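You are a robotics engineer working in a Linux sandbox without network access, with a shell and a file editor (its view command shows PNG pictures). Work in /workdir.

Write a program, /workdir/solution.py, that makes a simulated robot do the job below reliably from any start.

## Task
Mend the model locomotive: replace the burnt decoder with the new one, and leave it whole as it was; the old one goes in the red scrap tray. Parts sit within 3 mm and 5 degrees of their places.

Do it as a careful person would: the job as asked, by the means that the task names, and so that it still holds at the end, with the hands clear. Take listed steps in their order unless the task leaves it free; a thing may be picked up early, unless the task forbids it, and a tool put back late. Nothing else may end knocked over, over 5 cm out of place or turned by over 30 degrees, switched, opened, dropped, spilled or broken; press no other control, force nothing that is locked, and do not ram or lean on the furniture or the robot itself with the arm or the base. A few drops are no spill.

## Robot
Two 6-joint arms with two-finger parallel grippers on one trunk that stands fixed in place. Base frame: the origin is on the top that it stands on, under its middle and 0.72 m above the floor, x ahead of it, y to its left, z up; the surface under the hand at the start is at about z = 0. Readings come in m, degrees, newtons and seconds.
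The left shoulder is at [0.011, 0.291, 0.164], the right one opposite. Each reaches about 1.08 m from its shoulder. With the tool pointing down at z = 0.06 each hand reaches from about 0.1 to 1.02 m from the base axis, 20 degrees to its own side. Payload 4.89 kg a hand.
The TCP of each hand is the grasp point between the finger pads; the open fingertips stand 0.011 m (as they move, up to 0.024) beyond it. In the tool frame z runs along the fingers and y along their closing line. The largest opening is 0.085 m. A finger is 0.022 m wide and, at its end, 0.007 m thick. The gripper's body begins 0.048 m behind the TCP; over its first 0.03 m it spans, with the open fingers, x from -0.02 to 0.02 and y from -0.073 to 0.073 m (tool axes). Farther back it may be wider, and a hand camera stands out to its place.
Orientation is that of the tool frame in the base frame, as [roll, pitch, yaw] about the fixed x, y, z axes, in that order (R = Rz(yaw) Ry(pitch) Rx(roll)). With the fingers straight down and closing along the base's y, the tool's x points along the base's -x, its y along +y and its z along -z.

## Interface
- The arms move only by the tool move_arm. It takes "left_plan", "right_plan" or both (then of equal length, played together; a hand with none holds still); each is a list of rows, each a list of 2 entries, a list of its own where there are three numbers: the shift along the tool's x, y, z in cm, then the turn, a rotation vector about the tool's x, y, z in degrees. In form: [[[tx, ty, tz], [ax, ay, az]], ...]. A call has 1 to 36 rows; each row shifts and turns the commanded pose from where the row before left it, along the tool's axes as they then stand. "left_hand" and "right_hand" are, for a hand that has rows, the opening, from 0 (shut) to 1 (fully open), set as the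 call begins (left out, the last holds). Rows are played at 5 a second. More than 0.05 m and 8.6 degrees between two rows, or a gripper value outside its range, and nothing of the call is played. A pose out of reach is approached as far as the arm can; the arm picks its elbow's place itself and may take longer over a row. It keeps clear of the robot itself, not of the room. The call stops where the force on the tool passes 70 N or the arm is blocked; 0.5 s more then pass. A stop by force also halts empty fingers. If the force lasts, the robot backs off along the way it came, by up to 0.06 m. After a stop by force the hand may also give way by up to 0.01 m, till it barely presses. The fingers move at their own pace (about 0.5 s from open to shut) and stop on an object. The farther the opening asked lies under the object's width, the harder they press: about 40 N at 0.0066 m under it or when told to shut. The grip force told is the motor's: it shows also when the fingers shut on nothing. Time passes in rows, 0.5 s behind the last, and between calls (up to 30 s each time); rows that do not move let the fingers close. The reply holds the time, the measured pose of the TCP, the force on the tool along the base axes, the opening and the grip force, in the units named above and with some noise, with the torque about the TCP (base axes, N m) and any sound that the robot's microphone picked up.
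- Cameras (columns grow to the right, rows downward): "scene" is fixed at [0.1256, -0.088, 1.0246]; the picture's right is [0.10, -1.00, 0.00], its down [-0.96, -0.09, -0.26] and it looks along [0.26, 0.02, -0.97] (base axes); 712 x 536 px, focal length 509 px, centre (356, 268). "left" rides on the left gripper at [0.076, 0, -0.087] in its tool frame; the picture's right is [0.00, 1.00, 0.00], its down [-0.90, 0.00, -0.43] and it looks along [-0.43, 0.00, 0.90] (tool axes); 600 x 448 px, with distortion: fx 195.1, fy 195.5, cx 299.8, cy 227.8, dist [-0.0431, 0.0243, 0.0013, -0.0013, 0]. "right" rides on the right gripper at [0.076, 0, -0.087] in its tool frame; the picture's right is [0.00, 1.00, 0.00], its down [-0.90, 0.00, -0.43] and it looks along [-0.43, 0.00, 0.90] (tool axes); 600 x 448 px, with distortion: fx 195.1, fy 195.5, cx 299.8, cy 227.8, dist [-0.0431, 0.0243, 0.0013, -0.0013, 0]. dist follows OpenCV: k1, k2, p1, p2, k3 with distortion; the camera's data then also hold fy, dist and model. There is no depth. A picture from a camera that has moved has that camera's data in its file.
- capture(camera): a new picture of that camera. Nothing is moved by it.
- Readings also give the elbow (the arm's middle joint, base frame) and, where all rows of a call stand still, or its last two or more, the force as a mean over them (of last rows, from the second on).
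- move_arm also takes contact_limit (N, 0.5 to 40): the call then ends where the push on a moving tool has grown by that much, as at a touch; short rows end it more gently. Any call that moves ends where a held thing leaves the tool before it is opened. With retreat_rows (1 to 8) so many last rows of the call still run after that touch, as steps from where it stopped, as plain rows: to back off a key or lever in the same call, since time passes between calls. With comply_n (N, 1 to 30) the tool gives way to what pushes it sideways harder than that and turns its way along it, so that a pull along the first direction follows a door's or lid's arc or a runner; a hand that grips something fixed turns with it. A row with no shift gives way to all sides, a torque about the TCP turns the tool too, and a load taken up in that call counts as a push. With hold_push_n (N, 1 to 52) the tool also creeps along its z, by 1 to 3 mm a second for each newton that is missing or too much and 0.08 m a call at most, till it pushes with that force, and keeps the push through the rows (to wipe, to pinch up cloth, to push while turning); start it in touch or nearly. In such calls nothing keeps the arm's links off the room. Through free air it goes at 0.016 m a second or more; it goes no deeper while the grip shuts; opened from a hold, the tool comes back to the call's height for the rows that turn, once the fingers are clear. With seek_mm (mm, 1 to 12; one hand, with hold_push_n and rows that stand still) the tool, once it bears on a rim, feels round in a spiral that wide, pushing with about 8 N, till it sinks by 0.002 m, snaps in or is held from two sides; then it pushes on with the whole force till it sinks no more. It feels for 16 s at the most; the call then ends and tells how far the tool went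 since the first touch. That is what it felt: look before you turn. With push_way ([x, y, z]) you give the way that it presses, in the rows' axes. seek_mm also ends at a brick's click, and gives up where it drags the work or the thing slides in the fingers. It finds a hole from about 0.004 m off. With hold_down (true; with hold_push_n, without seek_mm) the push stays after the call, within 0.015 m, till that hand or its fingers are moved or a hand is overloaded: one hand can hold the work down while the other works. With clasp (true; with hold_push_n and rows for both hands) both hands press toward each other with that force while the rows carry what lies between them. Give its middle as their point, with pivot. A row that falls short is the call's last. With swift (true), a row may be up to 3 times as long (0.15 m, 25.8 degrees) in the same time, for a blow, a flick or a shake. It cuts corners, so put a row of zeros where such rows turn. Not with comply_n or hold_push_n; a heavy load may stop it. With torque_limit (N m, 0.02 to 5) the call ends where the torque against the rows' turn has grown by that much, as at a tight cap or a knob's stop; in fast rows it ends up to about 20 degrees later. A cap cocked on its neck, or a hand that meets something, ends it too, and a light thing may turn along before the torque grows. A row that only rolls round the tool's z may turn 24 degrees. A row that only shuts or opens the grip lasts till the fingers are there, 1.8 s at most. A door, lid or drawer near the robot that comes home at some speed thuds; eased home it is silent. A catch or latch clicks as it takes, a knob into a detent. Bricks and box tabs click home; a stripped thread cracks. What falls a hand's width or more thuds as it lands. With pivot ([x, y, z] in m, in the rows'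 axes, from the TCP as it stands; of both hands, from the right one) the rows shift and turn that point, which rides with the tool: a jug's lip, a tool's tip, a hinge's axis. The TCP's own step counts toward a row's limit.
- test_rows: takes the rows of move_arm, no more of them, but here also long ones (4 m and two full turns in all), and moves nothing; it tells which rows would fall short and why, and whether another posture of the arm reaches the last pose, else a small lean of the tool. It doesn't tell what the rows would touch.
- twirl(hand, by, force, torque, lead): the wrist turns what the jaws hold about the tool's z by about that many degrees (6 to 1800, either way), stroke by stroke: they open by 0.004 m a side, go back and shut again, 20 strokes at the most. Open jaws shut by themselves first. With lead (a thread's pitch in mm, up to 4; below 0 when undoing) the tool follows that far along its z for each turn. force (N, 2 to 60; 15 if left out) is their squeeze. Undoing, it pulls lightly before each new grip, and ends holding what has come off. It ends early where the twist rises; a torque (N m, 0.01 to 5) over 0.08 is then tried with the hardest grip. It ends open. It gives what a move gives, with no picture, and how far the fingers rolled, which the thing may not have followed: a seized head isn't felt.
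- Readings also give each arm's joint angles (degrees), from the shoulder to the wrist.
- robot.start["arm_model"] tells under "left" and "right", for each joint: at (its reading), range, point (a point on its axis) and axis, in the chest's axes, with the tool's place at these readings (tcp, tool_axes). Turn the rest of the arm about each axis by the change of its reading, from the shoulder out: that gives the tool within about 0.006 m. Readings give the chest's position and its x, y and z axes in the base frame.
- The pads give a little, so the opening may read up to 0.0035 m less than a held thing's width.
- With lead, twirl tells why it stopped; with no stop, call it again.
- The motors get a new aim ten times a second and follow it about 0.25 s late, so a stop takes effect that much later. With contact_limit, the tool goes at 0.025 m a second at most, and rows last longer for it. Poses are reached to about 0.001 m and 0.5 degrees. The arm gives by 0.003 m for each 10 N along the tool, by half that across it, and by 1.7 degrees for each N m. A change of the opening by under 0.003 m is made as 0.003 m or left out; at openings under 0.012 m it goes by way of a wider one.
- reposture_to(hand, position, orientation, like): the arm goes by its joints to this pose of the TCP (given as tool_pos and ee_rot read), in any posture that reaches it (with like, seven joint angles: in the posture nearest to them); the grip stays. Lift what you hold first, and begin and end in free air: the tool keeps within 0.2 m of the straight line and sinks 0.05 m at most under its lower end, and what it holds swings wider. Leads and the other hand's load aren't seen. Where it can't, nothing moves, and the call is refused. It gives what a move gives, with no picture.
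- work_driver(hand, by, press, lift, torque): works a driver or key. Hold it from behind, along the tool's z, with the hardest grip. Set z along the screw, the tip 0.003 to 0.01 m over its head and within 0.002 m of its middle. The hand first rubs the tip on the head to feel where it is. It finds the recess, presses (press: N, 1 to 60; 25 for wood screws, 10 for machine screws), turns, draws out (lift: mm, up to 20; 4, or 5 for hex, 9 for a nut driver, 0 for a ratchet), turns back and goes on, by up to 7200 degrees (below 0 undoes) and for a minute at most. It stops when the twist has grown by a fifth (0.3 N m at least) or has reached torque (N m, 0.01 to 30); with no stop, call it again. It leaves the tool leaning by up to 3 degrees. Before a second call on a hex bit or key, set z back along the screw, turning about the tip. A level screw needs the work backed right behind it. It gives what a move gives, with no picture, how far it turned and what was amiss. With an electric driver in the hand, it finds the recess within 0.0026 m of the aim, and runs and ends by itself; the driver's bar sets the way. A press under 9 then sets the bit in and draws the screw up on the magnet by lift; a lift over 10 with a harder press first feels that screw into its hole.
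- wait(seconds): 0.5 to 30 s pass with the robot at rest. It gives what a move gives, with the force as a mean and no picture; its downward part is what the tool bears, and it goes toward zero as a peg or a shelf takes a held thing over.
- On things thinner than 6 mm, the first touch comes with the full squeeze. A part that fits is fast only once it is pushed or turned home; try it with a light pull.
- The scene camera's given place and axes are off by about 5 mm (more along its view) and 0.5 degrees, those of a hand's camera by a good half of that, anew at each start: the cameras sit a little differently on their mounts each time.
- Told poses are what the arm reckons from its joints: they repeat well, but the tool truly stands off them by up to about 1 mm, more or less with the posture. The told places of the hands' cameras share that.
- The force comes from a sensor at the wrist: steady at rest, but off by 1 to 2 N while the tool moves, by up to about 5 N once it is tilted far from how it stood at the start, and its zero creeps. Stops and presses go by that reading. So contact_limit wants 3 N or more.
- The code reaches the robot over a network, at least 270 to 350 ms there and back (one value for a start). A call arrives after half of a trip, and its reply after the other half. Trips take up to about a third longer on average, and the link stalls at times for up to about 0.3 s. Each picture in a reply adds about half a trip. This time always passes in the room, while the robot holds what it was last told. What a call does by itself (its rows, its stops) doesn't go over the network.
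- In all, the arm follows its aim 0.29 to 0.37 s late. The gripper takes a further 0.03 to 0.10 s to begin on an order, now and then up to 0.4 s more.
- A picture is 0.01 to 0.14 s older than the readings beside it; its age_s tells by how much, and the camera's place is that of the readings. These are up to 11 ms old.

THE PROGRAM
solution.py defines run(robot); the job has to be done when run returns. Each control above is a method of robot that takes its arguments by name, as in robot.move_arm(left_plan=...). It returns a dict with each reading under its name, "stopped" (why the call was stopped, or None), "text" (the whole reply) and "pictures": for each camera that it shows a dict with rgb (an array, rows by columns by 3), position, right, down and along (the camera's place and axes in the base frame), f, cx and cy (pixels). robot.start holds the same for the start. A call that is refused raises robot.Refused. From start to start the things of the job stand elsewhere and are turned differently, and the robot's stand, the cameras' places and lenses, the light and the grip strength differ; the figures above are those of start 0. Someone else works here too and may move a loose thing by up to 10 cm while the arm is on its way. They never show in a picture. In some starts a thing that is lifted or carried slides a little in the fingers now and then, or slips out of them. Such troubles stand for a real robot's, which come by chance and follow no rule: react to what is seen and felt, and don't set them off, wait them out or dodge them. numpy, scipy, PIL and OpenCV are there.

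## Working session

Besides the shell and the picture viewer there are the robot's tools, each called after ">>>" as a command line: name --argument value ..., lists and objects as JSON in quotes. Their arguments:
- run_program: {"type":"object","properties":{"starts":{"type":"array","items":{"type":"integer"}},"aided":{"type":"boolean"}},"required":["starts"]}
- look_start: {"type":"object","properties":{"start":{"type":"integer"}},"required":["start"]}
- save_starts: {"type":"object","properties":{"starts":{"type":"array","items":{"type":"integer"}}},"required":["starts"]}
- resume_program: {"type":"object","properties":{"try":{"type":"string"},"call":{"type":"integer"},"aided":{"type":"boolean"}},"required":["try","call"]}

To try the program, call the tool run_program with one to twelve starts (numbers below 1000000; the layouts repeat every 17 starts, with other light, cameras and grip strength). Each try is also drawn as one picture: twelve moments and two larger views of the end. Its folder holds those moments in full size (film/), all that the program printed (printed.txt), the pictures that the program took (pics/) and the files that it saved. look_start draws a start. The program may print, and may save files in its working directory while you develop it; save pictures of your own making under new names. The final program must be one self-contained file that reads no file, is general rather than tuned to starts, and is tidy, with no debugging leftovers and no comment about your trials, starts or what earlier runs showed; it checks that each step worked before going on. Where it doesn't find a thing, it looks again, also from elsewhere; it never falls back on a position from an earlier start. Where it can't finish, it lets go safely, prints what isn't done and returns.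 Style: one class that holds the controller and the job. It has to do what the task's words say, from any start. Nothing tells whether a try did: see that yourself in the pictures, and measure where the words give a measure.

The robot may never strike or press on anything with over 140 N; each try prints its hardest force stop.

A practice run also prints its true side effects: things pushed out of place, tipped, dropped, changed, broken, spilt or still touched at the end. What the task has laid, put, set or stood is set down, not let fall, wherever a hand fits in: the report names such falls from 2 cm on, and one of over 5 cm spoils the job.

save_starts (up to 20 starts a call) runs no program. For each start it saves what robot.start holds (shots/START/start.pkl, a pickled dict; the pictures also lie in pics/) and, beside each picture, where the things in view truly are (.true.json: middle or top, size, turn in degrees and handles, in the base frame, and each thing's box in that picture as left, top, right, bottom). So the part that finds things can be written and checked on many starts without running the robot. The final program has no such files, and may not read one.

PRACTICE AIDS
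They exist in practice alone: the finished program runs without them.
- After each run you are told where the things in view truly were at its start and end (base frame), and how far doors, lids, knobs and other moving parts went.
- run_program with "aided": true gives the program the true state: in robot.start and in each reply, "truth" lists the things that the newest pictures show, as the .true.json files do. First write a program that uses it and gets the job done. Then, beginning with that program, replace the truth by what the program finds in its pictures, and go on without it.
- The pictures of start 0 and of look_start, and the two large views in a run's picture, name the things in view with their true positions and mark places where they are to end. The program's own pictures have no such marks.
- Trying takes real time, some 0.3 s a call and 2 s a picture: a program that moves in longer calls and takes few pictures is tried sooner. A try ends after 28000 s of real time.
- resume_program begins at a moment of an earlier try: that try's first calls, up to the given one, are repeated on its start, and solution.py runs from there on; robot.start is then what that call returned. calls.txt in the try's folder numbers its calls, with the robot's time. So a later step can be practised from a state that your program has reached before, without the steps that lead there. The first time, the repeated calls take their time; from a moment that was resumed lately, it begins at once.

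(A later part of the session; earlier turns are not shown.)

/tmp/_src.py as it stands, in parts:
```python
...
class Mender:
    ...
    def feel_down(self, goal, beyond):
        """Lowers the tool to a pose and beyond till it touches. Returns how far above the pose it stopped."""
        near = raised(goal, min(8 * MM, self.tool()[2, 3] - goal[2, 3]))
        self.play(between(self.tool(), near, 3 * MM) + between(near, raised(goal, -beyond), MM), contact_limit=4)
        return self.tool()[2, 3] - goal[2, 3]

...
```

>>> run_program --starts '[17,18,19,20,21,22,23,24]' --aided true

```text
start 17: the program ran to its end; ended at 340 s after 161 calls; force stops 0; side effects: none; picture: runs/018_start17/film.png
truly, at the start (base frame, m): locomotive chassis middle [0.28, -0.026, 0.056], turned -54.0 degrees; new decoder middle [0.281, -0.28, 0.011], turned 72.0 degrees; engine hood middle [0.294, -0.045, 0.077], turned -54.0 degrees; loco scrap top [0.44, -0.234, 0.004], turned -101.0 degrees; locomotive leaflet middle [0.625, 0.025, 0.133], turned -88.0 degrees; red scrap tray middle [0.44, -0.234, 0.013], turned -101.0 degrees
truly, at the end (base frame, m): locomotive chassis middle [0.28, -0.026, 0.056], turned -54.0 degrees; engine hood middle [0.294, -0.045, 0.077], turned -54.0 degrees; burnt decoder middle [0.44, -0.234, 0.013], turned -40.0 degrees; loco scrap top [0.44, -0.234, 0.004], turned -101.0 degrees; decoder holder middle [0.312, -0.23, 0.006], turned -94.0 degrees; locomotive leaflet middle [0.625, 0.025, 0.133], turned -88.0 degrees; red scrap tray middle [0.44, -0.234, 0.013], turned -101.0 degrees
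The new decoder is in, the hood is back on and the old decoder lies in the scrap tray.

start 18: the program ran to its end; ended at 407 s after 185 calls; force stops 0; side effects: none; picture: runs/018_start18/film.png
truly, at the start (base frame, m): locomotive chassis middle [0.22, -0.087, 0.056], turned -95.0 degrees; new decoder middle [0.313, -0.236, 0.009], turned -165.0 degrees; engine hood middle [0.218, -0.111, 0.077], turned -95.0 degrees; loco scrap top [0.4, -0.258, 0.004], turned -91.0 degrees; locomotive leaflet middle [0.559, -0.114, 0.133], turned -90.0 degrees; decoder holder middle [0.285, -0.299, 0.006], turned -83.0 degrees; red scrap tray middle [0.4, -0.258, 0.013], turned -91.0 degrees
truly, at the end (base frame, m): locomotive chassis middle [0.22, -0.087, 0.056], turned -95.0 degrees; engine hood middle [0.218, -0.111, 0.077], turned -95.0 degrees; burnt decoder middle [0.4, -0.259, 0.013], turned -91.0 degrees; loco scrap top [0.4, -0.258, 0.004], turned -91.0 degrees; locomotive leaflet middle [0.559, -0.114, 0.133], turned -90.0 degrees; red scrap tray middle [0.4, -0.258, 0.013], turned -91.0 degrees; decoder holder middle [0.285, -0.299, 0.006], turned -83.0 degrees
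The new decoder is in, the hood is back on and the old decoder lies in the scrap tray.

start 19: the program ran to its end; ended at 349 s after 158 calls; force stops 0; side effects: none; picture: runs/018_start19/film.png
truly, at the start (base frame, m): locomotive chassis middle [0.227, -0.057, 0.056], turned -91.0 degrees; new decoder middle [0.149, -0.314, 0.015], turned -51.0 degrees; engine hood middle [0.226, -0.081, 0.077], turned -91.0 degrees; loco scrap top [0.279, -0.248, 0.004], turned 4.0 degrees; locomotive leaflet middle [0.468, -0.124, 0.133], turned -88.0 degrees; red scrap tray middle [0.279, -0.248, 0.013], turned 4.0 degrees; decoder holder middle [0.149, -0.314, 0.006], turned -51.0 degrees
truly, at the end (base frame, m): locomotive chassis middle [0.227, -0.056, 0.056], turned -91.0 degrees; engine hood middle [0.226, -0.08, 0.077], turned -91.0 degrees; burnt decoder middle [0.281, -0.249, 0.013], turned -86.0 degrees; loco scrap top [0.279, -0.248, 0.004], turned 4.0 degrees; locomotive leaflet middle [0.468, -0.124, 0.133], turned -88.0 degrees; red scrap tray middle [0.279, -0.248, 0.013], turned 4.0 degrees
The new decoder is in, the hood is back on and the old decoder lies in the scrap tray.

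start 20: the program ran to its end; ended at 343 s after 158 calls; force stops 0; side effects: none; picture: runs/018_start20/film.png
truly, at the start (base frame, m): locomotive chassis middle [0.326, -0.002, 0.056], turned -53.0 degrees; new decoder middle [0.32, -0.261, 0.011], turned 80.0 degrees; engine hood middle [0.341, -0.021, 0.077], turned -53.0 degrees; loco scrap top [0.491, -0.247, 0.004], turned -99.0 degrees; locomotive leaflet middle [0.576, 0.059, 0.133], turned -96.0 degrees; red scrap tray middle [0.491, -0.247, 0.013], turned -99.0 degrees
truly, at the end (base frame, m): locomotive chassis middle [0.326, -0.002, 0.056], turned -53.0 degrees; engine hood middle [0.34, -0.021, 0.077], turned -53.0 degrees; burnt decoder middle [0.491, -0.245, 0.013], turned -39.0 degrees; loco scrap top [0.491, -0.247, 0.004], turned -99.0 degrees; decoder holder middle [0.307, -0.201, 0.006], turned -109.0 degrees; locomotive leaflet middle [0.576, 0.059, 0.133], turned -96.0 degrees
The new decoder is in, the hood is back on and the old decoder lies in the scrap tray.

start 21: the program ran to its end; ended at 289 s after 135 calls; force stops 0; side effects: none; picture: runs/018_start21/film.png
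truly, at the start (base frame, m): locomotive chassis middle [0.404, -0.018, 0.056], turned -110.0 degrees; new decoder middle [0.272, -0.214, 0.011], turned 107.0 degrees; engine hood middle [0.396, -0.04, 0.077], turned -110.0 degrees; loco scrap top [0.434, -0.247, 0.004], turned -87.0 degrees; locomotive leaflet middle [0.618, -0.025, 0.133], turned -90.0 degrees; red scrap tray middle [0.434, -0.247, 0.013], turned -87.0 degrees
truly, at the end (base frame, m): locomotive chassis middle [0.404, -0.018, 0.056], turned -110.0 degrees; engine hood middle [0.396, -0.04, 0.077], turned -111.0 degrees; burnt decoder middle [0.437, -0.249, 0.013], turned -116.0 degrees; loco scrap top [0.434, -0.247, 0.004], turned -87.0 degrees; decoder holder middle [0.311, -0.258, 0.006], turned -77.0 degrees; locomotive leaflet middle [0.618, -0.025, 0.133], turned -90.0 degrees; red scrap tray middle [0.434, -0.247, 0.013], turned -87.0 degrees
The new decoder is in, the hood is back on and the old decoder lies in the scrap tray.

start 22: the program ran to its end; ended at 517 s after 218 calls; force stops 0; side effects: none; picture: runs/018_start22/film.png
truly, at the start (base frame, m): locomotive chassis middle [0.169, 0.039, 0.056], turned -98.0 degrees; new decoder middle [0.114, -0.274, 0.009], turned 64.0 degrees; engine hood middle [0.165, 0.015, 0.077], turned -98.0 degrees; loco scrap top [0.186, -0.288, 0.004], turned -91.0 degrees; locomotive leaflet middle [0.364, -0.127, 0.133], turned -87.0 degrees
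truly, at the end (base frame, m): locomotive chassis middle [0.169, 0.039, 0.056], turned -98.0 degrees; engine hood middle [0.165, 0.015, 0.077], turned -98.0 degrees; burnt decoder middle [0.186, -0.289, 0.013], turned -91.0 degrees; loco scrap top [0.186, -0.288, 0.004], turned -91.0 degrees; locomotive leaflet middle [0.364, -0.127, 0.133], turned -87.0 degrees; red scrap tray middle [0.186, -0.288, 0.013], turned -91.0 degrees
The new decoder is in, the hood is back on and the old decoder lies in the scrap tray.

start 23: the program ran to its end; ended at 278 s after 135 calls; force stops 0; side effects: none; picture: runs/018_start23/film.png
truly, at the start (base frame, m): locomotive chassis middle [0.188, -0.037, 0.056], turned -69.0 degrees; new decoder middle [0.259, -0.283, 0.015], turned -69.0 degrees; engine hood middle [0.197, -0.059, 0.077], turned -69.0 degrees; loco scrap top [0.384, -0.2, 0.004], turned -74.0 degrees; locomotive leaflet middle [0.561, -0.082, 0.133], turned -89.0 degrees; red scrap tray middle [0.384, -0.2, 0.013], turned -74.0 degrees
truly, at the end (base frame, m): locomotive chassis middle [0.188, -0.037, 0.056], turned -68.0 degrees; engine hood middle [0.197, -0.059, 0.077], turned -69.0 degrees; burnt decoder middle [0.382, -0.2, 0.013], turned -76.0 degrees; loco scrap top [0.384, -0.2, 0.004], turned -74.0 degrees; locomotive leaflet middle [0.561, -0.082, 0.133], turned -89.0 degrees; red scrap tray middle [0.384, -0.2, 0.013], turned -74.0 degrees; decoder holder middle [0.259, -0.283, 0.006], turned -69.0 degrees
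The new decoder is in, the hood is back on and the old decoder lies in the scrap tray.

start 24: the program ran to its end; ended at 277 s after 137 calls; force stops 0; side effects: none; picture: runs/018_start24/film.png
truly, at the start (base frame, m): locomotive chassis middle [0.24, 0.024, 0.056], turned -121.0 degrees; new decoder middle [0.23, -0.254, 0.015], turned -72.0 degrees; engine hood middle [0.228, 0.004, 0.077], turned -121.0 degrees; loco scrap top [0.385, -0.342, 0.004], turned -99.0 degrees; locomotive leaflet middle [0.555, -0.104, 0.133], turned -91.0 degrees; red scrap tray middle [0.385, -0.342, 0.013], turned -99.0 degrees; decoder holder middle [0.23, -0.254, 0.006], turned -72.0 degrees
truly, at the end (base frame, m): locomotive chassis middle [0.24, 0.024, 0.056], turned -121.0 degrees; engine hood middle [0.228, 0.004, 0.077], turned -121.0 degrees; burnt decoder middle [0.388, -0.344, 0.013], turned -129.0 degrees; loco scrap top [0.385, -0.342, 0.004], turned -99.0 degrees; locomotive leaflet middle [0.555, -0.104, 0.133], turned -91.0 degrees; decoder holder middle [0.23, -0.254, 0.006], turned -72.0 degrees
The new decoder is in, the hood is back on and the old decoder lies in the scrap tray.
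```

```bash
cd /workdir; cat > dev/sum.sh <<'E'
#!/bin/bash
# one-screen summary of logged runs
for r in "$@"; do echo "== $r"; grep -h '!!\|TRUTH moved\|hold_push\|read_label\|check_seated .* = \|END\|Traceback\|feel_down.* 0.004 \|stopped\|> search\|thud' $r/log.txt | sed -e 's/^ *//' -e 's/RuntimeError//' -e 's/\[[-0-9., ]*\]h[-0-9.]*t[0-9.]* 0.004//' | cut -c1-${W:-130}; done
E
chmod +x dev/sum.sh; dev/sum.sh runs/018_*
```

```text
== runs/018_start17
31.6 #13 > search new decoder
#33 72.3 {'contact_limit': 4} ["stopped in row 20 (left hand): the force on the tool changed by as much as was asked; the commande
#57 112.8 {'contact_limit': 4} ["stopped in row 21 (left hand): the force on the tool changed by as much as was asked; the command
read_label [v20,v21,v22] = 1.231  (0.2s)
#86 179.6 {'contact_limit': 4} ["stopped in row 22 (left hand): the force on the tool changed by as much as was asked; the command
read_label [v27,v28,v29] = 1.154  (0.2s)
#115 238.5 {'contact_limit': 4} ["stopped in row 7 (left hand): the force on the tool changed by as much as was asked; the command
feel_down  = 0.004495  (0.0s)
#116 242.0 {'hold_push_n': 26, 'seek_mm': 3} ['the left tool went since the first touch: [-0.0004, 0.0003, -0.0051]', 'heard: snap
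check_seated new decoder = None [0.28, -0.026, 0.056] TRUE [0.307, -0.064, 0.064] -55.0 0 (1.9s)
#149 307.4 {'contact_limit': 4} ["stopped in row 8 (left hand): the force on the tool changed by as much as was asked; the command
feel_down  = 0.004325  (0.0s)
#150 313.8 {'hold_push_n': 26, 'seek_mm': 3} ['the left tool went since the first touch: [-0.0002, 0.0003, -0.0012]', 'heard: snap
check_seated hood = None [0.28, -0.026, 0.056] TRUE [0.294, -0.045, 0.077] -54.0 0 (1.6s)
END 339.3 calls 161 pics 49 cpu 28
== runs/018_start18
32.0 #13 > search new decoder
#33 73.9 {'contact_limit': 4} ["stopped in row 19 (left hand): the force on the tool changed by as much as was asked; the commande
#57 114.8 {'contact_limit': 4} ["stopped in row 21 (left hand): the force on the tool changed by as much as was asked; the command
TRUTH moved new decoder [0.313, -0.236, 0.009] -165.0 -> [0.299, -0.169, 0.009] -165.0 90
read_label [v20,v21,v22] = 0  (0.0s)
#85 190.2 {'contact_limit': 4} ["stopped in row 19 (left hand): the force on the tool changed by as much as was asked; the command
read_label [v27,v28,v29] = 0.598  (0.1s)
#109 242.5 {'contact_limit': 4} ["stopped in row 20 (left hand): the force on the tool changed by as much as was asked; the comman
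read_label [v34,v35,v36] = 1.339  (0.2s)
#139 306.0 {'contact_limit': 4} ["stopped in row 8 (left hand): the force on the tool changed by as much as was asked; the command
feel_down  = 0.00467  (0.0s)
#140 308.9 {'hold_push_n': 26, 'seek_mm': 3} ['the left tool went since the first touch: [0.0, 0.0002, -0.005]', 'heard: snap', 's
check_seated new decoder = None [0.22, -0.087, 0.056] TRUE [0.216, -0.134, 0.064] -95.0 0 (1.9s)
#173 377.5 {'contact_limit': 4} ["stopped in row 13 (left hand): the force on the tool changed by as much as was asked; the comman
feel_down  = 0.0006402  (0.0s)
#174 380.0 {'hold_push_n': 26} ['heard: snap'] [0.2184, -0.1114, 0.0799] [-2.3, 6.5, 25.1] 0.04
check_seated hood = None [0.22, -0.087, 0.056] TRUE [0.218, -0.111, 0.077] -95.0 0 (1.6s)
END 406.8 calls 185 pics 56 cpu 47
== runs/018_start19
31.2 #13 > search new decoder
#33 75.2 {'contact_limit': 4} ["stopped in row 21 (left hand): the force on the tool changed by as much as was asked; the commande
#57 117.7 {'contact_limit': 4} ["stopped in row 20 (left hand): the force on the tool changed by as much as was asked; the command
read_label [v20,v21,v22] = 0.6093  (0.2s)
#83 184.8 {'contact_limit': 4} ["stopped in row 21 (left hand): the force on the tool changed by as much as was asked; the command
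read_label [v27,v28,v29] = 0.7586  (0.2s)
#112 244.6 {'contact_limit': 4} ["stopped in row 13 (left hand): the force on the tool changed by as much as was asked; the comman
feel_down  = 0.001509  (0.0s)
#113 247.2 {'hold_push_n': 26} ['heard: snap'] [0.2257, -0.1038, 0.0829] [-1.0, 8.7, 26.3] 0.0179
check_seated new decoder = None [0.227, -0.056, 0.056] TRUE [0.226, -0.103, 0.064] -91.0 0 (1.9s)
#146 319.6 {'contact_limit': 4} ["stopped in row 13 (left hand): the force on the tool changed by as much as was asked; the comman
feel_down  = 0.0007124  (0.0s)
#147 322.2 {'hold_push_n': 26} ['heard: snap'] [0.2265, -0.0806, 0.0807] [-4.2, 6.2, 25.8] 0.04
check_seated hood = None [0.227, -0.056, 0.056] TRUE [0.226, -0.08, 0.077] -91.0 0 (1.6s)
END 348.9 calls 158 pics 49 cpu 30
== runs/018_start20
32.9 #13 > search new decoder
#33 75.0 {'contact_limit': 4} ["stopped in row 22 (left hand): the force on the tool changed by as much as was asked; the commande
#57 118.2 {'contact_limit': 4} ["stopped in row 20 (left hand): the force on the tool changed by as much as was asked; the command
read_label [v20,v21,v22] = 0.5913  (0.1s)
#85 181.1 {'contact_limit': 4} ["stopped in row 22 (left hand): the force on the tool changed by as much as was asked; the command
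read_label [v27,v28,v29] = 1.081  (0.2s)
#113 241.9 {'contact_limit': 4} ["stopped in row 11 (left hand): the force on the tool changed by as much as was asked; the comman
feel_down  = 0.0007709  (0.0s)
#114 244.7 {'hold_push_n': 26} ['heard: snap'] [0.355, -0.0405, 0.0829] [-2.9, 4.0, 25.2] 0.0179
check_seated new decoder = None [0.326, -0.002, 0.056] TRUE [0.354, -0.039, 0.064] -53.0 0 (1.8s)
#146 313.0 {'contact_limit': 4} ["stopped in row 12 (left hand): the force on the tool changed by as much as was asked; the comman
feel_down  = 0.000606  (0.0s)
#147 315.6 {'hold_push_n': 26} ['heard: snap'] [0.3403, -0.021, 0.0859] [-3.4, 0.9, 25.3] 0.04
check_seated hood = None [0.326, -0.002, 0.056] TRUE [0.34, -0.021, 0.077] -53.0 0 (1.6s)
END 342.3 calls 158 pics 49 cpu 28
== runs/018_start21
31.3 #13 > search new decoder
#31 68.0 {'contact_limit': 4} ["stopped in row 20 (left hand): the force on the tool changed by as much as was asked; the commande
#55 108.2 {'contact_limit': 4} ["stopped in row 20 (left hand): the force on the tool changed by as much as was asked; the command
read_label [v20,v21,v22] = 0.8765  (0.2s)
#88 183.8 {'contact_limit': 4} ["stopped in row 11 (left hand): the force on the tool changed by as much as was asked; the command
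feel_down  = 0.001465  (0.0s)
#89 186.3 {'hold_push_n': 26} ['heard: snap'] [0.3876, -0.062, 0.086] [-5.3, 5.0, 24.9] 0.0179
check_seated new decoder = None [0.404, -0.018, 0.056] TRUE [0.388, -0.062, 0.064] -110.0 0 (1.9s)
TRUTH moved engine hood [0.421, 0.202, 0.025] -120.0 -> [0.364, 0.197, 0.025] -122.0 0
#123 260.1 {'contact_limit': 4} ["stopped in row 13 (left hand): the force on the tool changed by as much as was asked; the comman
feel_down  = 0.000461  (0.0s)
#124 262.6 {'hold_push_n': 26} ['heard: snap'] [0.3951, -0.0416, 0.0801] [-1.5, 4.2, 24.2] 0.04
check_seated hood = None [0.404, -0.018, 0.056] TRUE [0.396, -0.04, 0.077] -111.0 0 (1.6s)
END 289.0 calls 135 pics 42 cpu 23
== runs/018_start22
31.6 #13 > search new decoder
#33 75.4 {'contact_limit': 4} ["stopped in row 21 (left hand): the force on the tool changed by as much as was asked; the commande
#57 118.7 {'contact_limit': 4} ["stopped in row 21 (left hand): the force on the tool changed by as much as was asked; the command
read_label [v20,v21,v22] = 0  (0.0s)
!! settle [118.7, -275.8, 32.8]h154.6t172.5:  the arm fell short of its aim
read_label [v25,v26,v27] = 0  (0.0s)
!! settle [118.7, -275.0, 32.8]h-25.0t172.9:  the arm fell short of its aim
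read_label [v30,v31,v32] = 0  (0.0s)
#119 288.3 {'contact_limit': 4} ["stopped in row 25 (left hand): the force on the tool changed by as much as was asked; the comman
TRUTH moved new decoder [0.239, 0.219, 0.01] 121.0 -> [0.241, 0.221, 0.009] 121.0 90
read_label [v37,v38,v39] = 0  (0.0s)
#145 352.6 {'contact_limit': 4} ["stopped in row 21 (left hand): the force on the tool changed by as much as was asked; the comman
read_label [v44,v45,v46] = 0.9657  (0.2s)
#174 410.3 {'contact_limit': 4} ["stopped in row 8 (left hand): the force on the tool changed by as much as was asked; the command
feel_down  = 0.004354  (0.0s)
#175 413.8 {'hold_push_n': 26, 'seek_mm': 3} ['the left tool went since the first touch: [-0.0004, -0.0003, -0.0051]', 'heard: sna
check_seated new decoder = None [0.169, 0.039, 0.056] TRUE [0.162, -0.008, 0.064] -98.0 0 (1.9s)
TRUTH moved engine hood [0.341, 0.22, 0.025] -100.0 -> [0.381, 0.155, 0.025] -101.0 0
#206 487.3 {'contact_limit': 4} ["stopped in row 12 (left hand): the force on the tool changed by as much as was asked; the comman
feel_down  = 0.0006837  (0.0s)
#207 489.9 {'hold_push_n': 26} ['heard: snap'] [0.1649, 0.0158, 0.0841] [-4.9, 6.6, 27.9] 0.0399
check_seated hood = None [0.169, 0.039, 0.056] TRUE [0.165, 0.015, 0.077] -98.0 0 (1.7s)
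END 517.0 calls 218 pics 66 cpu 66
== runs/018_start23
31.9 #13 > search new decoder
#32 73.7 {'contact_limit': 4} ["stopped in row 20 (left hand): the force on the tool changed by as much as was asked; the commande
#56 115.7 {'contact_limit': 4} ["stopped in row 21 (left hand): the force on the tool changed by as much as was asked; the command
read_label [v20,v21,v22] = 0.9605  (0.2s)
#89 178.6 {'contact_limit': 4} ["stopped in row 7 (left hand): the force on the tool changed by as much as was asked; the commande
feel_down  = 0.005539  (0.0s)
#90 182.1 {'hold_push_n': 26, 'seek_mm': 3} ['the left tool went since the first touch: [-0.0002, 0.0001, -0.0052]', 'heard: snap'
check_seated new decoder = None [0.188, -0.037, 0.056] TRUE [0.205, -0.081, 0.064] -68.0 0 (1.8s)
#123 250.0 {'contact_limit': 4} ["stopped in row 12 (left hand): the force on the tool changed by as much as was asked; the comman
feel_down  = 0.001158  (0.0s)
#124 252.6 {'hold_push_n': 26} ['heard: snap'] [0.1966, -0.0594, 0.0809] [-2.9, 5.5, 26.3] 0.0399
check_seated hood = None [0.188, -0.037, 0.056] TRUE [0.197, -0.059, 0.077] -69.0 0 (1.6s)
END 278.3 calls 135 pics 42 cpu 22
== runs/018_start24
31.1 #13 > search new decoder
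#33 70.4 {'contact_limit': 4} ["stopped in row 21 (left hand): the force on the tool changed by as much as was asked; the commande
#57 110.7 {'contact_limit': 4} ["stopped in row 19 (left hand): the force on the tool changed by as much as was asked; the command
read_label [v20,v21,v22] = 1.044  (0.2s)
#90 171.3 {'contact_limit': 4} ["stopped in row 7 (left hand): the force on the tool changed by as much as was asked; the commande
feel_down  = 0.004817  (0.0s)
#91 176.8 {'hold_push_n': 26, 'seek_mm': 3} ['the left tool went since the first touch: [-0.0022, 0.0006, -0.0062]', 'heard: snap'
check_seated new decoder = None [0.24, 0.024, 0.056] TRUE [0.216, -0.016, 0.064] -121.0 0 (1.8s)
#125 247.8 {'contact_limit': 4} ["stopped in row 10 (left hand): the force on the tool changed by as much as was asked; the comman
feel_down  = 0.001526  (0.0s)
#126 250.3 {'hold_push_n': 26} ['heard: snap'] [0.2277, 0.0039, 0.0798] [-4.7, 4.8, 24.9] 0.04
check_seated hood = None [0.24, 0.024, 0.056] TRUE [0.228, 0.004, 0.077] -121.0 0 (1.6s)
END 277.2 calls 137 pics 42 cpu 22
```

```bash
cd /workdir && sed -i "s/\\\\|stopped//" dev/sum.sh && grep -n -B8 -A3 'fell short' runs/018_start22/log.txt | cut -c1-330 | head -40
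```

```text
71-  look_at [0.115, -0.275, 0.011] 0.125 new decoder [v20] = v21 [113.5, -297.7, 81.2]h89.2t169.9 (0.1s)
72-  recognise new decoder [v20,v21] = True [115.7, -274.4, 9.2]h66.2t88.1 TRUE [0.114, -0.274, 0.009] 64.0 90 (0.6s)
73-  look_at [0.116, -0.274, 0.009] 0.125 new decoder [v20,v21] = v22 [82.5, -252.2, 71.4]h-31.1t175.1 (0.1s)
74-  recognise new decoder [v20,v21,v22] = True [115.7, -274.6, 9.1]h65.1t87.5 TRUE [0.114, -0.274, 0.009] 64.0 90 (0.8s)
75- read_label [v20,v21,v22] = 0  (0.0s)
76- best_grip new decoder list159 = grip([-0.0, 23.5, 4.1]h90.0t100.0 [ 62. -62.  74.] o0.038 c7.94)  (5.5s)
77- 146.5 #72 > pick new decoder grip([-0.0, 23.5, 4.1]h90.0t100.0 [ 62. -62.  74.] o0.038 c7.94)
78-  confirm new decoder v23 = None [115.8, -274.7, 9.1]h64.7t87.5 TRUE [0.114, -0.274, 0.009] 64.0 90 (0.0s)
79:  !! settle [118.7, -275.8, 32.8]h154.6t172.5: RuntimeError the arm fell short of its aim
80-170.4 #78 > back_off 
81-172.4 #80 > fit_new_decoder 
82- 172.4 #80 > examine new decoder 3
--
85-  look_at [0.115, -0.275, 0.007] 0.125 new decoder [v25] = v26 [155.2, -273.0, 69.4]h-175.0t174.9 (0.2s)
86-  recognise new decoder [v25,v26] = True [115.7, -274.8, 8.5]h65.3t87.7 TRUE [0.114, -0.274, 0.009] 64.0 90 (0.6s)
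87-  look_at [0.116, -0.275, 0.008] 0.125 new decoder [v25,v26] = v27 [86.4, -248.0, 69.6]h-40.0t175.2 (0.1s)
88-  recognise new decoder [v25,v26,v27] = True [115.7, -274.6, 9.1]h65.0t86.7 TRUE [0.114, -0.274, 0.009] 64.0 90 (1.1s)
89- read_label [v25,v26,v27] = 0  (0.0s)
90- best_grip new decoder list159 = grip([0.0, 23.5, 4.1]h-90.0t100.0 [ 62.  62. -74.] o0.038 c7.93)  (6.4s)
91- 192.8 #89 > pick new decoder grip([0.0, 23.5, 4.1]h-90.0t100.0 [ 62.  62. -74.] o0.038 c7.93)
92-  confirm new decoder v28 = None [115.8, -274.7, 9.1]h65.3t86.7 TRUE [0.114, -0.274, 0.009] 64.0 90 (0.1s)
93:  !! settle [118.7, -275.0, 32.8]h-25.0t172.9: RuntimeError the arm fell short of its aim
94-213.6 #95 > back_off 
95-215.6 #97 > fit_new_decoder 
96- 215.6 #97 > examine new decoder 3
```

>>> run_program --starts '[25,26,27,28,29,30,31,32,33]' --aided true

```text
start 25: the program ran to its end; ended at 293 s after 133 calls; force stops 0; side effects: none; picture: runs/019_start25/film.png
truly, at the start (base frame, m): locomotive chassis middle [0.285, -0.013, 0.056], turned -67.0 degrees; new decoder middle [0.361, -0.189, 0.011], turned 115.0 degrees; engine hood middle [0.295, -0.035, 0.077], turned -67.0 degrees; loco scrap top [0.485, -0.272, 0.004], turned -116.0 degrees; locomotive leaflet middle [0.554, 0.066, 0.133], turned -107.0 degrees; red scrap tray middle [0.485, -0.272, 0.013], turned -116.0 degrees; decoder holder middle [0.362, -0.242, 0.006], turned -80.0 degrees
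truly, at the end (base frame, m): locomotive chassis middle [0.285, -0.013, 0.056], turned -67.0 degrees; engine hood middle [0.295, -0.035, 0.077], turned -67.0 degrees; burnt decoder middle [0.484, -0.27, 0.015], turned -115.0 degrees; loco scrap top [0.485, -0.272, 0.004], turned -116.0 degrees; locomotive leaflet middle [0.554, 0.067, 0.133], turned -107.0 degrees; decoder holder middle [0.362, -0.242, 0.006], turned -80.0 degrees
The new decoder is in, the hood is back on and the old decoder lies in the scrap tray.

start 26: the program ran to its end; ended at 291 s after 136 calls; force stops 0; side effects: none; picture: runs/019_start26/film.png
truly, at the start (base frame, m): locomotive chassis middle [0.251, 0.08, 0.056], turned -30.0 degrees; new decoder middle [0.294, -0.197, 0.009], turned -144.0 degrees; engine hood middle [0.272, 0.068, 0.077], turned -30.0 degrees; loco scrap top [0.457, -0.283, 0.004], turned -94.0 degrees; locomotive leaflet middle [0.563, 0.064, 0.133], turned -104.0 degrees; red scrap tray middle [0.457, -0.283, 0.013], turned -94.0 degrees; decoder holder middle [0.311, -0.282, 0.006], turned -107.0 degrees
truly, at the end (base frame, m): locomotive chassis middle [0.251, 0.08, 0.056], turned -30.0 degrees; engine hood middle [0.272, 0.068, 0.077], turned -30.0 degrees; burnt decoder middle [0.46, -0.28, 0.013], turned -123.0 degrees; loco scrap top [0.457, -0.283, 0.004], turned -94.0 degrees; locomotive leaflet middle [0.563, 0.064, 0.133], turned -104.0 degrees; decoder holder middle [0.311, -0.282, 0.006], turned -107.0 degrees
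The new decoder is in, the hood is back on and the old decoder lies in the scrap tray.

start 27: the program ran to its end; ended at 361 s after 160 calls; force stops 0; side effects: none; picture: runs/019_start27/film.png
truly, at the start (base frame, m): locomotive chassis middle [0.306, -0.003, 0.056], turned -128.0 degrees; new decoder middle [0.257, -0.339, 0.009], turned -24.0 degrees; engine hood middle [0.292, -0.022, 0.077], turned -128.0 degrees; loco scrap top [0.382, -0.256, 0.004], turned -178.0 degrees; locomotive leaflet middle [0.572, -0.103, 0.133], turned -92.0 degrees; red scrap tray middle [0.382, -0.256, 0.013], turned -178.0 degrees; decoder holder middle [0.264, -0.269, 0.006], turned -85.0 degrees
truly, at the end (base frame, m): locomotive chassis middle [0.306, -0.003, 0.056], turned -128.0 degrees; engine hood middle [0.291, -0.022, 0.077], turned -128.0 degrees; burnt decoder middle [0.384, -0.259, 0.013], turned -116.0 degrees; loco scrap top [0.382, -0.257, 0.004], turned -178.0 degrees; locomotive leaflet middle [0.572, -0.103, 0.133], turned -92.0 degrees; decoder holder middle [0.264, -0.269, 0.006], turned -85.0 degrees; red scrap tray middle [0.382, -0.257, 0.013], turned -178.0 degrees
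The new decoder is in, the hood is back on and the old decoder lies in the scrap tray.

start 28: the program ran to its end; ended at 357 s after 162 calls; force stops 0; side effects: none; picture: runs/019_start28/film.png
truly, at the start (base frame, m): locomotive chassis middle [0.278, -0.056, 0.056], turned -128.0 degrees; new decoder middle [0.276, -0.291, 0.008], turned -176.0 degrees; engine hood middle [0.263, -0.075, 0.077], turned -128.0 degrees; loco scrap top [0.394, -0.334, 0.004], turned -82.0 degrees; locomotive leaflet middle [0.566, -0.008, 0.133], turned -94.0 degrees; red scrap tray middle [0.394, -0.334, 0.013], turned -82.0 degrees; decoder holder middle [0.242, -0.242, 0.006], turned -113.0 degrees
truly, at the end (base frame, m): locomotive chassis middle [0.277, -0.056, 0.056], turned -129.0 degrees; engine hood middle [0.262, -0.074, 0.077], turned -129.0 degrees; burnt decoder middle [0.393, -0.333, 0.013], turned -142.0 degrees; loco scrap top [0.394, -0.334, 0.004], turned -82.0 degrees; locomotive leaflet middle [0.566, -0.008, 0.133], turned -94.0 degrees; decoder holder middle [0.242, -0.242, 0.006], turned -113.0 degrees
The new decoder is in, the hood is back on and the old decoder lies in the scrap tray.

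start 29: the program ran to its end; ended at 303 s after 138 calls; force stops 0; side effects: none; picture: runs/019_start29/film.png
truly, at the start (base frame, m): locomotive chassis middle [0.207, 0.043, 0.056], turned -131.0 degrees; new decoder middle [0.139, -0.246, 0.015], turned -104.0 degrees; engine hood middle [0.191, 0.025, 0.077], turned -131.0 degrees; loco scrap top [0.267, -0.303, 0.004], turned -95.0 degrees; locomotive leaflet middle [0.467, -0.163, 0.133], turned -92.0 degrees
truly, at the end (base frame, m): locomotive chassis middle [0.207, 0.043, 0.056], turned -131.0 degrees; engine hood middle [0.191, 0.025, 0.077], turned -131.0 degrees; burnt decoder middle [0.267, -0.304, 0.013], turned -125.0 degrees; loco scrap top [0.267, -0.303, 0.004], turned -95.0 degrees; locomotive leaflet middle [0.467, -0.163, 0.133], turned -92.0 degrees; decoder holder middle [0.139, -0.246, 0.006], turned -104.0 degrees; red scrap tray middle [0.267, -0.303, 0.013], turned -95.0 degrees
The new decoder is in, the hood is back on and the old decoder lies in the scrap tray.

start 30: the program ran to its end; ended at 327 s after 158 calls; force stops 0; side effects: none; picture: runs/019_start30/film.png
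truly, at the start (base frame, m): locomotive chassis middle [0.327, -0.055, 0.056], turned -87.0 degrees; new decoder middle [0.285, -0.259, 0.008], turned -47.0 degrees; engine hood middle [0.328, -0.079, 0.077], turned -87.0 degrees; loco scrap top [0.4, -0.317, 0.004], turned -89.0 degrees; locomotive leaflet middle [0.566, -0.075, 0.133], turned -90.0 degrees; red scrap tray middle [0.4, -0.317, 0.013], turned -89.0 degrees; decoder holder middle [0.241, -0.281, 0.006], turned -69.0 degrees
truly, at the end (base frame, m): locomotive chassis middle [0.327, -0.055, 0.056], turned -87.0 degrees; engine hood middle [0.328, -0.079, 0.077], turned -87.0 degrees; burnt decoder middle [0.401, -0.318, 0.013], turned -90.0 degrees; loco scrap top [0.4, -0.317, 0.004], turned -89.0 degrees; locomotive leaflet middle [0.566, -0.075, 0.133], turned -90.0 degrees; decoder holder middle [0.241, -0.281, 0.006], turned -69.0 degrees
The new decoder is in, the hood is back on and the old decoder lies in the scrap tray.

start 31: the program ran to its end; ended at 281 s after 135 calls; force stops 0; side effects: none; picture: runs/019_start31/film.png
truly, at the start (base frame, m): locomotive chassis middle [0.214, -0.022, 0.056], turned -38.0 degrees; new decoder middle [0.271, -0.231, 0.011], turned 161.0 degrees; engine hood middle [0.233, -0.037, 0.077], turned -38.0 degrees; loco scrap top [0.429, -0.17, 0.004], turned -72.0 degrees; locomotive leaflet middle [0.62, -0.034, 0.133], turned -89.0 degrees; red scrap tray middle [0.429, -0.17, 0.013], turned -72.0 degrees
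truly, at the end (base frame, m): locomotive chassis middle [0.215, -0.022, 0.056], turned -38.0 degrees; engine hood middle [0.233, -0.037, 0.077], turned -39.0 degrees; burnt decoder middle [0.43, -0.17, 0.013], turned -44.0 degrees; loco scrap top [0.429, -0.17, 0.004], turned -72.0 degrees; red scrap tray middle [0.429, -0.17, 0.013], turned -72.0 degrees; decoder holder middle [0.318, -0.241, 0.006], turned -87.0 degrees; locomotive leaflet middle [0.62, -0.034, 0.133], turned -89.0 degrees
The new decoder is in, the hood is back on and the old decoder lies in the scrap tray.

start 32: the program ran to its end; ended at 277 s after 137 calls; force stops 0; side effects: none; picture: runs/019_start32/film.png
truly, at the start (base frame, m): locomotive chassis middle [0.279, -0.048, 0.056], turned -142.0 degrees; new decoder middle [0.312, -0.253, 0.009], turned -160.0 degrees; engine hood middle [0.26, -0.063, 0.077], turned -142.0 degrees; loco scrap top [0.402, -0.314, 0.004], turned -84.0 degrees; locomotive leaflet middle [0.569, -0.143, 0.133], turned -90.0 degrees; red scrap tray middle [0.402, -0.314, 0.013], turned -84.0 degrees
truly, at the end (base frame, m): locomotive chassis middle [0.279, -0.048, 0.056], turned -143.0 degrees; engine hood middle [0.26, -0.063, 0.077], turned -143.0 degrees; burnt decoder middle [0.399, -0.317, 0.013], turned -145.0 degrees; loco scrap top [0.402, -0.314, 0.004], turned -84.0 degrees; locomotive leaflet middle [0.569, -0.143, 0.133], turned -90.0 degrees; decoder holder middle [0.24, -0.282, 0.006], turned -81.0 degrees
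The new decoder is in, the hood is back on and the old decoder lies in the scrap tray.

start 33: the program ran to its end; ended at 340 s after 153 calls; force stops 0; side effects: none; picture: runs/019_start33/film.png
truly, at the start (base frame, m): locomotive chassis middle [0.225, 0.028, 0.056], turned -137.0 degrees; new decoder middle [0.31, -0.236, 0.009], turned -141.0 degrees; engine hood middle [0.207, 0.011, 0.077], turned -137.0 degrees; loco scrap top [0.387, -0.332, 0.004], turned -94.0 degrees; red scrap tray middle [0.387, -0.332, 0.013], turned -94.0 degrees; locomotive leaflet middle [0.568, -0.053, 0.133], turned -90.0 degrees; decoder holder middle [0.247, -0.285, 0.006], turned -96.0 degrees
truly, at the end (base frame, m): locomotive chassis middle [0.225, 0.026, 0.056], turned -137.0 degrees; engine hood middle [0.208, 0.009, 0.077], turned -137.0 degrees; burnt decoder middle [0.387, -0.331, 0.013], turned -124.0 degrees; loco scrap top [0.387, -0.332, 0.004], turned -94.0 degrees; locomotive leaflet middle [0.568, -0.053, 0.133], turned -90.0 degrees; decoder holder middle [0.247, -0.285, 0.006], turned -96.0 degrees
The new decoder is in, the hood is back on and the old decoder lies in the scrap tray.
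```

```bash
cd /workdir; W=150 dev/sum.sh runs/019_* | grep -v check_seated
```

```text
== runs/019_start25
33.7 #13 > search new decoder
read_label [v20,v21,v22] = 0.3699  (0.1s)
feel_down  = -0.0002594  (0.0s)
#88 191.9 {'hold_push_n': 26} ['heard: snap'] [0.3031, -0.0562, 0.0901] [-4.4, 5.3, 25.4] 0.018
feel_down  = 0.000194  (0.0s)
#122 265.5 {'hold_push_n': 26} ['heard: snap'] [0.2945, -0.0353, 0.0807] [-5.9, 2.5, 24.8] 0.04
END 293.3 calls 133 pics 42 cpu 25
== runs/019_start26
33.1 #13 > search new decoder
TRUTH moved burnt decoder [0.458, -0.282, 0.014] -123.0 -> [0.46, -0.28, 0.013] -123.0 0
read_label [v20,v21,v22] = 0.9445  (0.2s)
feel_down  = 0.0007369  (0.0s)
#91 192.6 {'hold_push_n': 26} ['heard: snap'] [0.2924, 0.056, 0.0824] [-6.8, 8.7, 26.0] 0.018
feel_down  = 0.002139  (0.0s)
#125 263.3 {'hold_push_n': 26} ['heard: snap'] [0.2717, 0.068, 0.0805] [-7.4, 4.7, 25.6] 0.0401
END 291.3 calls 136 pics 42 cpu 25
== runs/019_start27
33.3 #13 > search new decoder
read_label [v20,v21,v22] = 1.049  (0.2s)
read_label [v27,v28,v29] = 1.146  (0.2s)
feel_down  = 0.001157  (0.0s)
#114 248.3 {'hold_push_n': 26} ['heard: snap'] [0.2762, -0.0403, 0.0825] [-4.7, 6.2, 27.1] 0.0181
feel_down  = 0.00359  (0.0s)
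#149 333.2 {'hold_push_n': 26, 'seek_mm': 3} ['the left tool went since the first touch: [-0.0006, 0.0, -0.0011]', 'heard: snap', 'stopped in row 8 (l
END 361.0 calls 160 pics 49 cpu 30
== runs/019_start28
31.7 #13 > search new decoder
read_label [v20,v21,v22] = 0.3019  (0.1s)
read_label [v27,v28,v29] = 1.015  (0.2s)
feel_down  = 0.004436  (0.0s)
#116 249.1 {'hold_push_n': 26, 'seek_mm': 3} ['the left tool went since the first touch: [-0.0008, 0.0, -0.0012]', 'heard: snap', 'stopped in row 8 (l
feel_down  = 0.001006  (0.0s)
#151 328.8 {'hold_push_n': 26} ['heard: snap'] [0.2628, -0.0739, 0.0806] [-2.6, 5.5, 26.5] 0.04
END 357.2 calls 162 pics 49 cpu 33
== runs/019_start29
32.0 #13 > search new decoder
read_label [v20,v21,v22] = 0.9807  (0.2s)
feel_down  = 0.004159  (0.0s)
#91 188.8 {'hold_push_n': 26, 'seek_mm': 3} ['the left tool went since the first touch: [0.0, -0.0011, -0.0013]', 'heard: snap', 'stopped in row 8 (le
feel_down  = 0.003903  (0.0s)
#126 270.1 {'hold_push_n': 26, 'seek_mm': 3} ['the left tool went since the first touch: [-0.0007, 0.0001, 0.0001]', 'stopped in row 8 (left hand): it
#127 276.0 {'hold_push_n': 36, 'seek_mm': 3} ['the left tool went since the first touch: [0.0003, 0.0002, -0.0011]', 'heard: snap', 'stopped in row 8 
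END 302.9 calls 138 pics 42 cpu 25
== runs/019_start30
32.2 #13 > search new decoder
read_label [v20,v21,v22] = 0.2248  (0.1s)
read_label [v27,v28,v29] = 1.369  (0.2s)
feel_down  = 0.003969  (0.0s)
#113 231.7 {'hold_push_n': 26, 'seek_mm': 3} ['the left tool went since the first touch: [-0.0005, -0.0005, -0.001]', 'heard: snap', 'stopped in row 8
TRUTH moved engine hood [0.342, 0.16, 0.025] -80.0 -> [0.279, 0.133, 0.025] -87.0 0
feel_down  = 0.0005837  (0.0s)
#147 300.2 {'hold_push_n': 26} ['heard: snap'] [0.3274, -0.0796, 0.0795] [-3.4, 5.3, 25.0] 0.04
END 326.7 calls 158 pics 49 cpu 32
== runs/019_start31
31.7 #13 > search new decoder
read_label [v20,v21,v22] = 0.2854  (0.1s)
feel_down  = 0.004174  (0.0s)
#90 183.2 {'hold_push_n': 26, 'seek_mm': 3} ['the left tool went since the first touch: [0.0, -0.0007, -0.001]', 'heard: snap', 'stopped in row 8 (lef
feel_down  = 0.004693  (0.0s)
#124 256.2 {'hold_push_n': 26, 'seek_mm': 3} ['the left tool went since the first touch: [0.0003, -0.0002, -0.0015]', 'heard: snap', 'stopped in row 8
END 280.7 calls 135 pics 42 cpu 24
== runs/019_start32
31.9 #13 > search new decoder
TRUTH moved new decoder [0.312, -0.253, 0.009] -160.0 -> [0.369, -0.198, 0.009] -161.0 0
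TRUTH moved new decoder [0.369, -0.198, 0.009] -161.0 -> [0.376, -0.192, 0.009] -161.0 0
read_label [v20,v21,v22] = 1.226  (0.2s)
feel_down  = 0.004628  (0.0s)
#91 175.2 {'hold_push_n': 26, 'seek_mm': 3} ['the left tool went since the first touch: [-0.0012, 0.001, -0.0059]', 'heard: snap', 'stopped in row 8 (
feel_down  = 0.001162  (0.0s)
#126 249.1 {'hold_push_n': 26} ['heard: snap'] [0.2595, -0.063, 0.0809] [-3.8, 4.2, 23.5] 0.04
END 277.0 calls 137 pics 42 cpu 25
== runs/019_start33
32.6 #13 > search new decoder
!! pick hood grip([-0.0, 0.0, 9.7]h180.0t180.0 [0. 0. 0.] o0.052 c0.00):  the hood did not come free
read_label [v26,v27,v28] = 1.084  (0.2s)
feel_down  = 0.004677  (0.0s)
#108 229.5 {'hold_push_n': 26, 'seek_mm': 3} ['the left tool went since the first touch: [-0.0008, -0.001, -0.0059]', 'heard: snap', 'stopped in row 8
feel_down  = 0.00449  (0.0s)
#142 311.3 {'hold_push_n': 26, 'seek_mm': 3} ['the left tool went since the first touch: [-0.0002, -0.0003, -0.0011]', 'heard: snap', 'stopped in row 
END 339.8 calls 153 pics 48 cpu 28
```

```bash
cd /workdir && for r in runs/018_* runs/019_*; do echo -n "$r "; grep -h 'check_seated .* = ' $r/log.txt | sed -e 's/.*TRUE//' -e 's/(.*//' | tr '\n' ' '; grep -h 'read_label' $r/log.txt | sed -e 's/.*= //' -e 's/(.*//' | tr '\n' ' '; echo; done; grep -n -B6 -A22 'did not come free' runs/019_start33/log.txt | cut -c1-220
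```

```text
runs/018_start17  [0.307, -0.064, 0.064] -55.0 0   [0.294, -0.045, 0.077] -54.0 0  1.231   1.154   
runs/018_start18  [0.216, -0.134, 0.064] -95.0 0   [0.218, -0.111, 0.077] -95.0 0  0   0.598   1.339   
runs/018_start19  [0.226, -0.103, 0.064] -91.0 0   [0.226, -0.08, 0.077] -91.0 0  0.6093   0.7586   
runs/018_start20  [0.354, -0.039, 0.064] -53.0 0   [0.34, -0.021, 0.077] -53.0 0  0.5913   1.081   
runs/018_start21  [0.388, -0.062, 0.064] -110.0 0   [0.396, -0.04, 0.077] -111.0 0  0.8765   
runs/018_start22  [0.162, -0.008, 0.064] -98.0 0   [0.165, 0.015, 0.077] -98.0 0  0   0   0   0   0.9657   
runs/018_start23  [0.205, -0.081, 0.064] -68.0 0   [0.197, -0.059, 0.077] -69.0 0  0.9605   
runs/018_start24  [0.216, -0.016, 0.064] -121.0 0   [0.228, 0.004, 0.077] -121.0 0  1.044   
runs/019_start25  [0.304, -0.057, 0.064] -67.0 0   [0.295, -0.035, 0.077] -67.0 0  0.3699   
runs/019_start26  [0.291, 0.057, 0.064] -30.0 0   [0.272, 0.068, 0.077] -30.0 0  0.9445   
runs/019_start27  [0.277, -0.04, 0.064] -128.0 0   [0.291, -0.022, 0.077] -128.0 0  1.049   1.146   
runs/019_start28  [0.248, -0.092, 0.064] -128.0 0   [0.262, -0.074, 0.077] -129.0 0  0.3019   1.015   
runs/019_start29  [0.176, 0.008, 0.064] -131.0 0   [0.191, 0.025, 0.077] -131.0 0  0.9807   
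runs/019_start30  [0.329, -0.102, 0.064] -87.0 0   [0.328, -0.079, 0.077] -87.0 0  0.2248   1.369   
runs/019_start31  [0.251, -0.051, 0.064] -38.0 0   [0.233, -0.037, 0.077] -39.0 0  0.2854   
runs/019_start32  [0.241, -0.077, 0.064] -142.0 0   [0.26, -0.063, 0.077] -143.0 0  1.226   
runs/019_start33  [0.191, -0.006, 0.064] -137.0 0   [0.208, 0.009, 0.077] -137.0 0  1.084   
27- 42.5 #18 > pick hood grip([-0.0, 0.0, 9.7]h180.0t180.0 [0. 0. 0.] o0.052 c0.00)
28-  confirm chassis v7 = None [224.6, 27.0, 0.0]h-137.2t0.0 TRUE [0.225, 0.028, 0.056] -137.0 0 (0.2s)
29-  settle  = None [ 0.2  -0.39 -0.47] [ 0.08  0.21 -0.23] #24 (0.0s)
30-      #26 57.7 {'left_hand': 0.0} ['heard: pop'] [0.2068, 0.0105, 0.0803] [0.2, -0.4, 0.2] 0.04
31-      #27 60.3 {} ['heard: snap'] [0.2074, 0.0097, 0.0866] [-0.3, -0.6, -18.6] 0.04
32-  62.6 #28 > let_go 
33: !! pick hood grip([-0.0, 0.0, 9.7]h180.0t180.0 [0. 0. 0.] o0.052 c0.00): RuntimeError the hood did not come free
34-67.8 #30 > back_off 
35-69.9 #32 > take_hood_off 
36- 69.9 #32 > examine hood 3
37-  look_at [0.207, 0.01, 0.073] 0.16 hood [] = v10 [192.5, -4.2, 146.6]h42.5t169.9 (0.1s)
38-  recognise hood [v10] = True [207.5, 9.6, 71.1]h-137.2t0.5 TRUE [0.207, 0.01, 0.077] -137.0 0 (0.3s)
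39-  look_at [0.208, 0.01, 0.071] 0.16 hood [v10] = v11 [221.0, -5.1, 142.9]h132.4t170.0 (0.1s)
40-  recognise hood [v10,v11] = True [207.9, 9.6, 71.2]h-137.2t0.2 TRUE [0.207, 0.01, 0.077] -137.0 0 (0.6s)
41-  look_at [0.208, 0.01, 0.071] 0.16 hood [v10,v11] = v12 [223.1, 24.1, 144.3]h-137.3t170.0 (0.1s)
42-  recognise hood [v10,v11,v12] = True [207.8, 9.7, 71.3]h-137.2t0.1 TRUE [0.207, 0.01, 0.077] -137.0 0 (0.9s)
43- best_grip hood = grip([-0.0, 0.0, 9.7]h180.0t180.0 [0. 0. 0.] o0.052 c3.00)  (0.4s)
44- 82.3 #39 > pick hood grip([-0.0, 0.0, 9.7]h180.0t180.0 [0. 0. 0.] o0.052 c3.00)
45-  confirm hood v13 = None [207.4, 9.8, 71.3]h-137.2t0.1 TRUE [0.207, 0.01, 0.077] -137.0 0 (0.0s)
46-  settle  = None [ 0.8  -0.63 -0.73] [0.12 0.14 0.02] #45 (0.0s)
47-      #48 105.9 {} ['heard: pop'] [0.2091, 0.0081, 0.0922] [-0.1, 0.1, -0.4] 0.04
48- pick hood grip([-0.0, 0.0, 9.7]h180.0t180.0 [0. 0. 0.] o0.052 c3.00) = None [-0.16 -0.97  8.94] TRUE [0.209, 0.009, 0.112] -137.0 0 (0.2s)
49- 107.9 #49 > set_down list79
50-  check_load v15 = True [-0.75 -0.33 10.11] [-0.   0.4  1. ] world [207.9, 9.0, 105.3]h-138.1t0.2 TRUE [0.209, 0.009, 0.112] -137.0 0 (0.1s)
51-  check_load v16 = True [-0.55 -0.3  10.8 ] [0.  1.4 0.8] world [360.3, 179.5, 54.0]h-139.9t1.2 TRUE [0.361, 0.18, 0.061] -139.0 0 (0.0s)
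52-      #54 120.8 {'contact_limit': 4} ["stopped in row 21 (left hand): the force on the tool changed by as much as was asked; the commanded pose now lies on the row's line, as far along as the tool got"] [0.3606, 0.181
53-  feel_down [360.8, 180.3, 29.8]h40.8t178.6 0.04 = -0.0005289  (0.0s)
54-  120.8 #54 > let_go 
55- 125.3 #56 > examine hood 1
```

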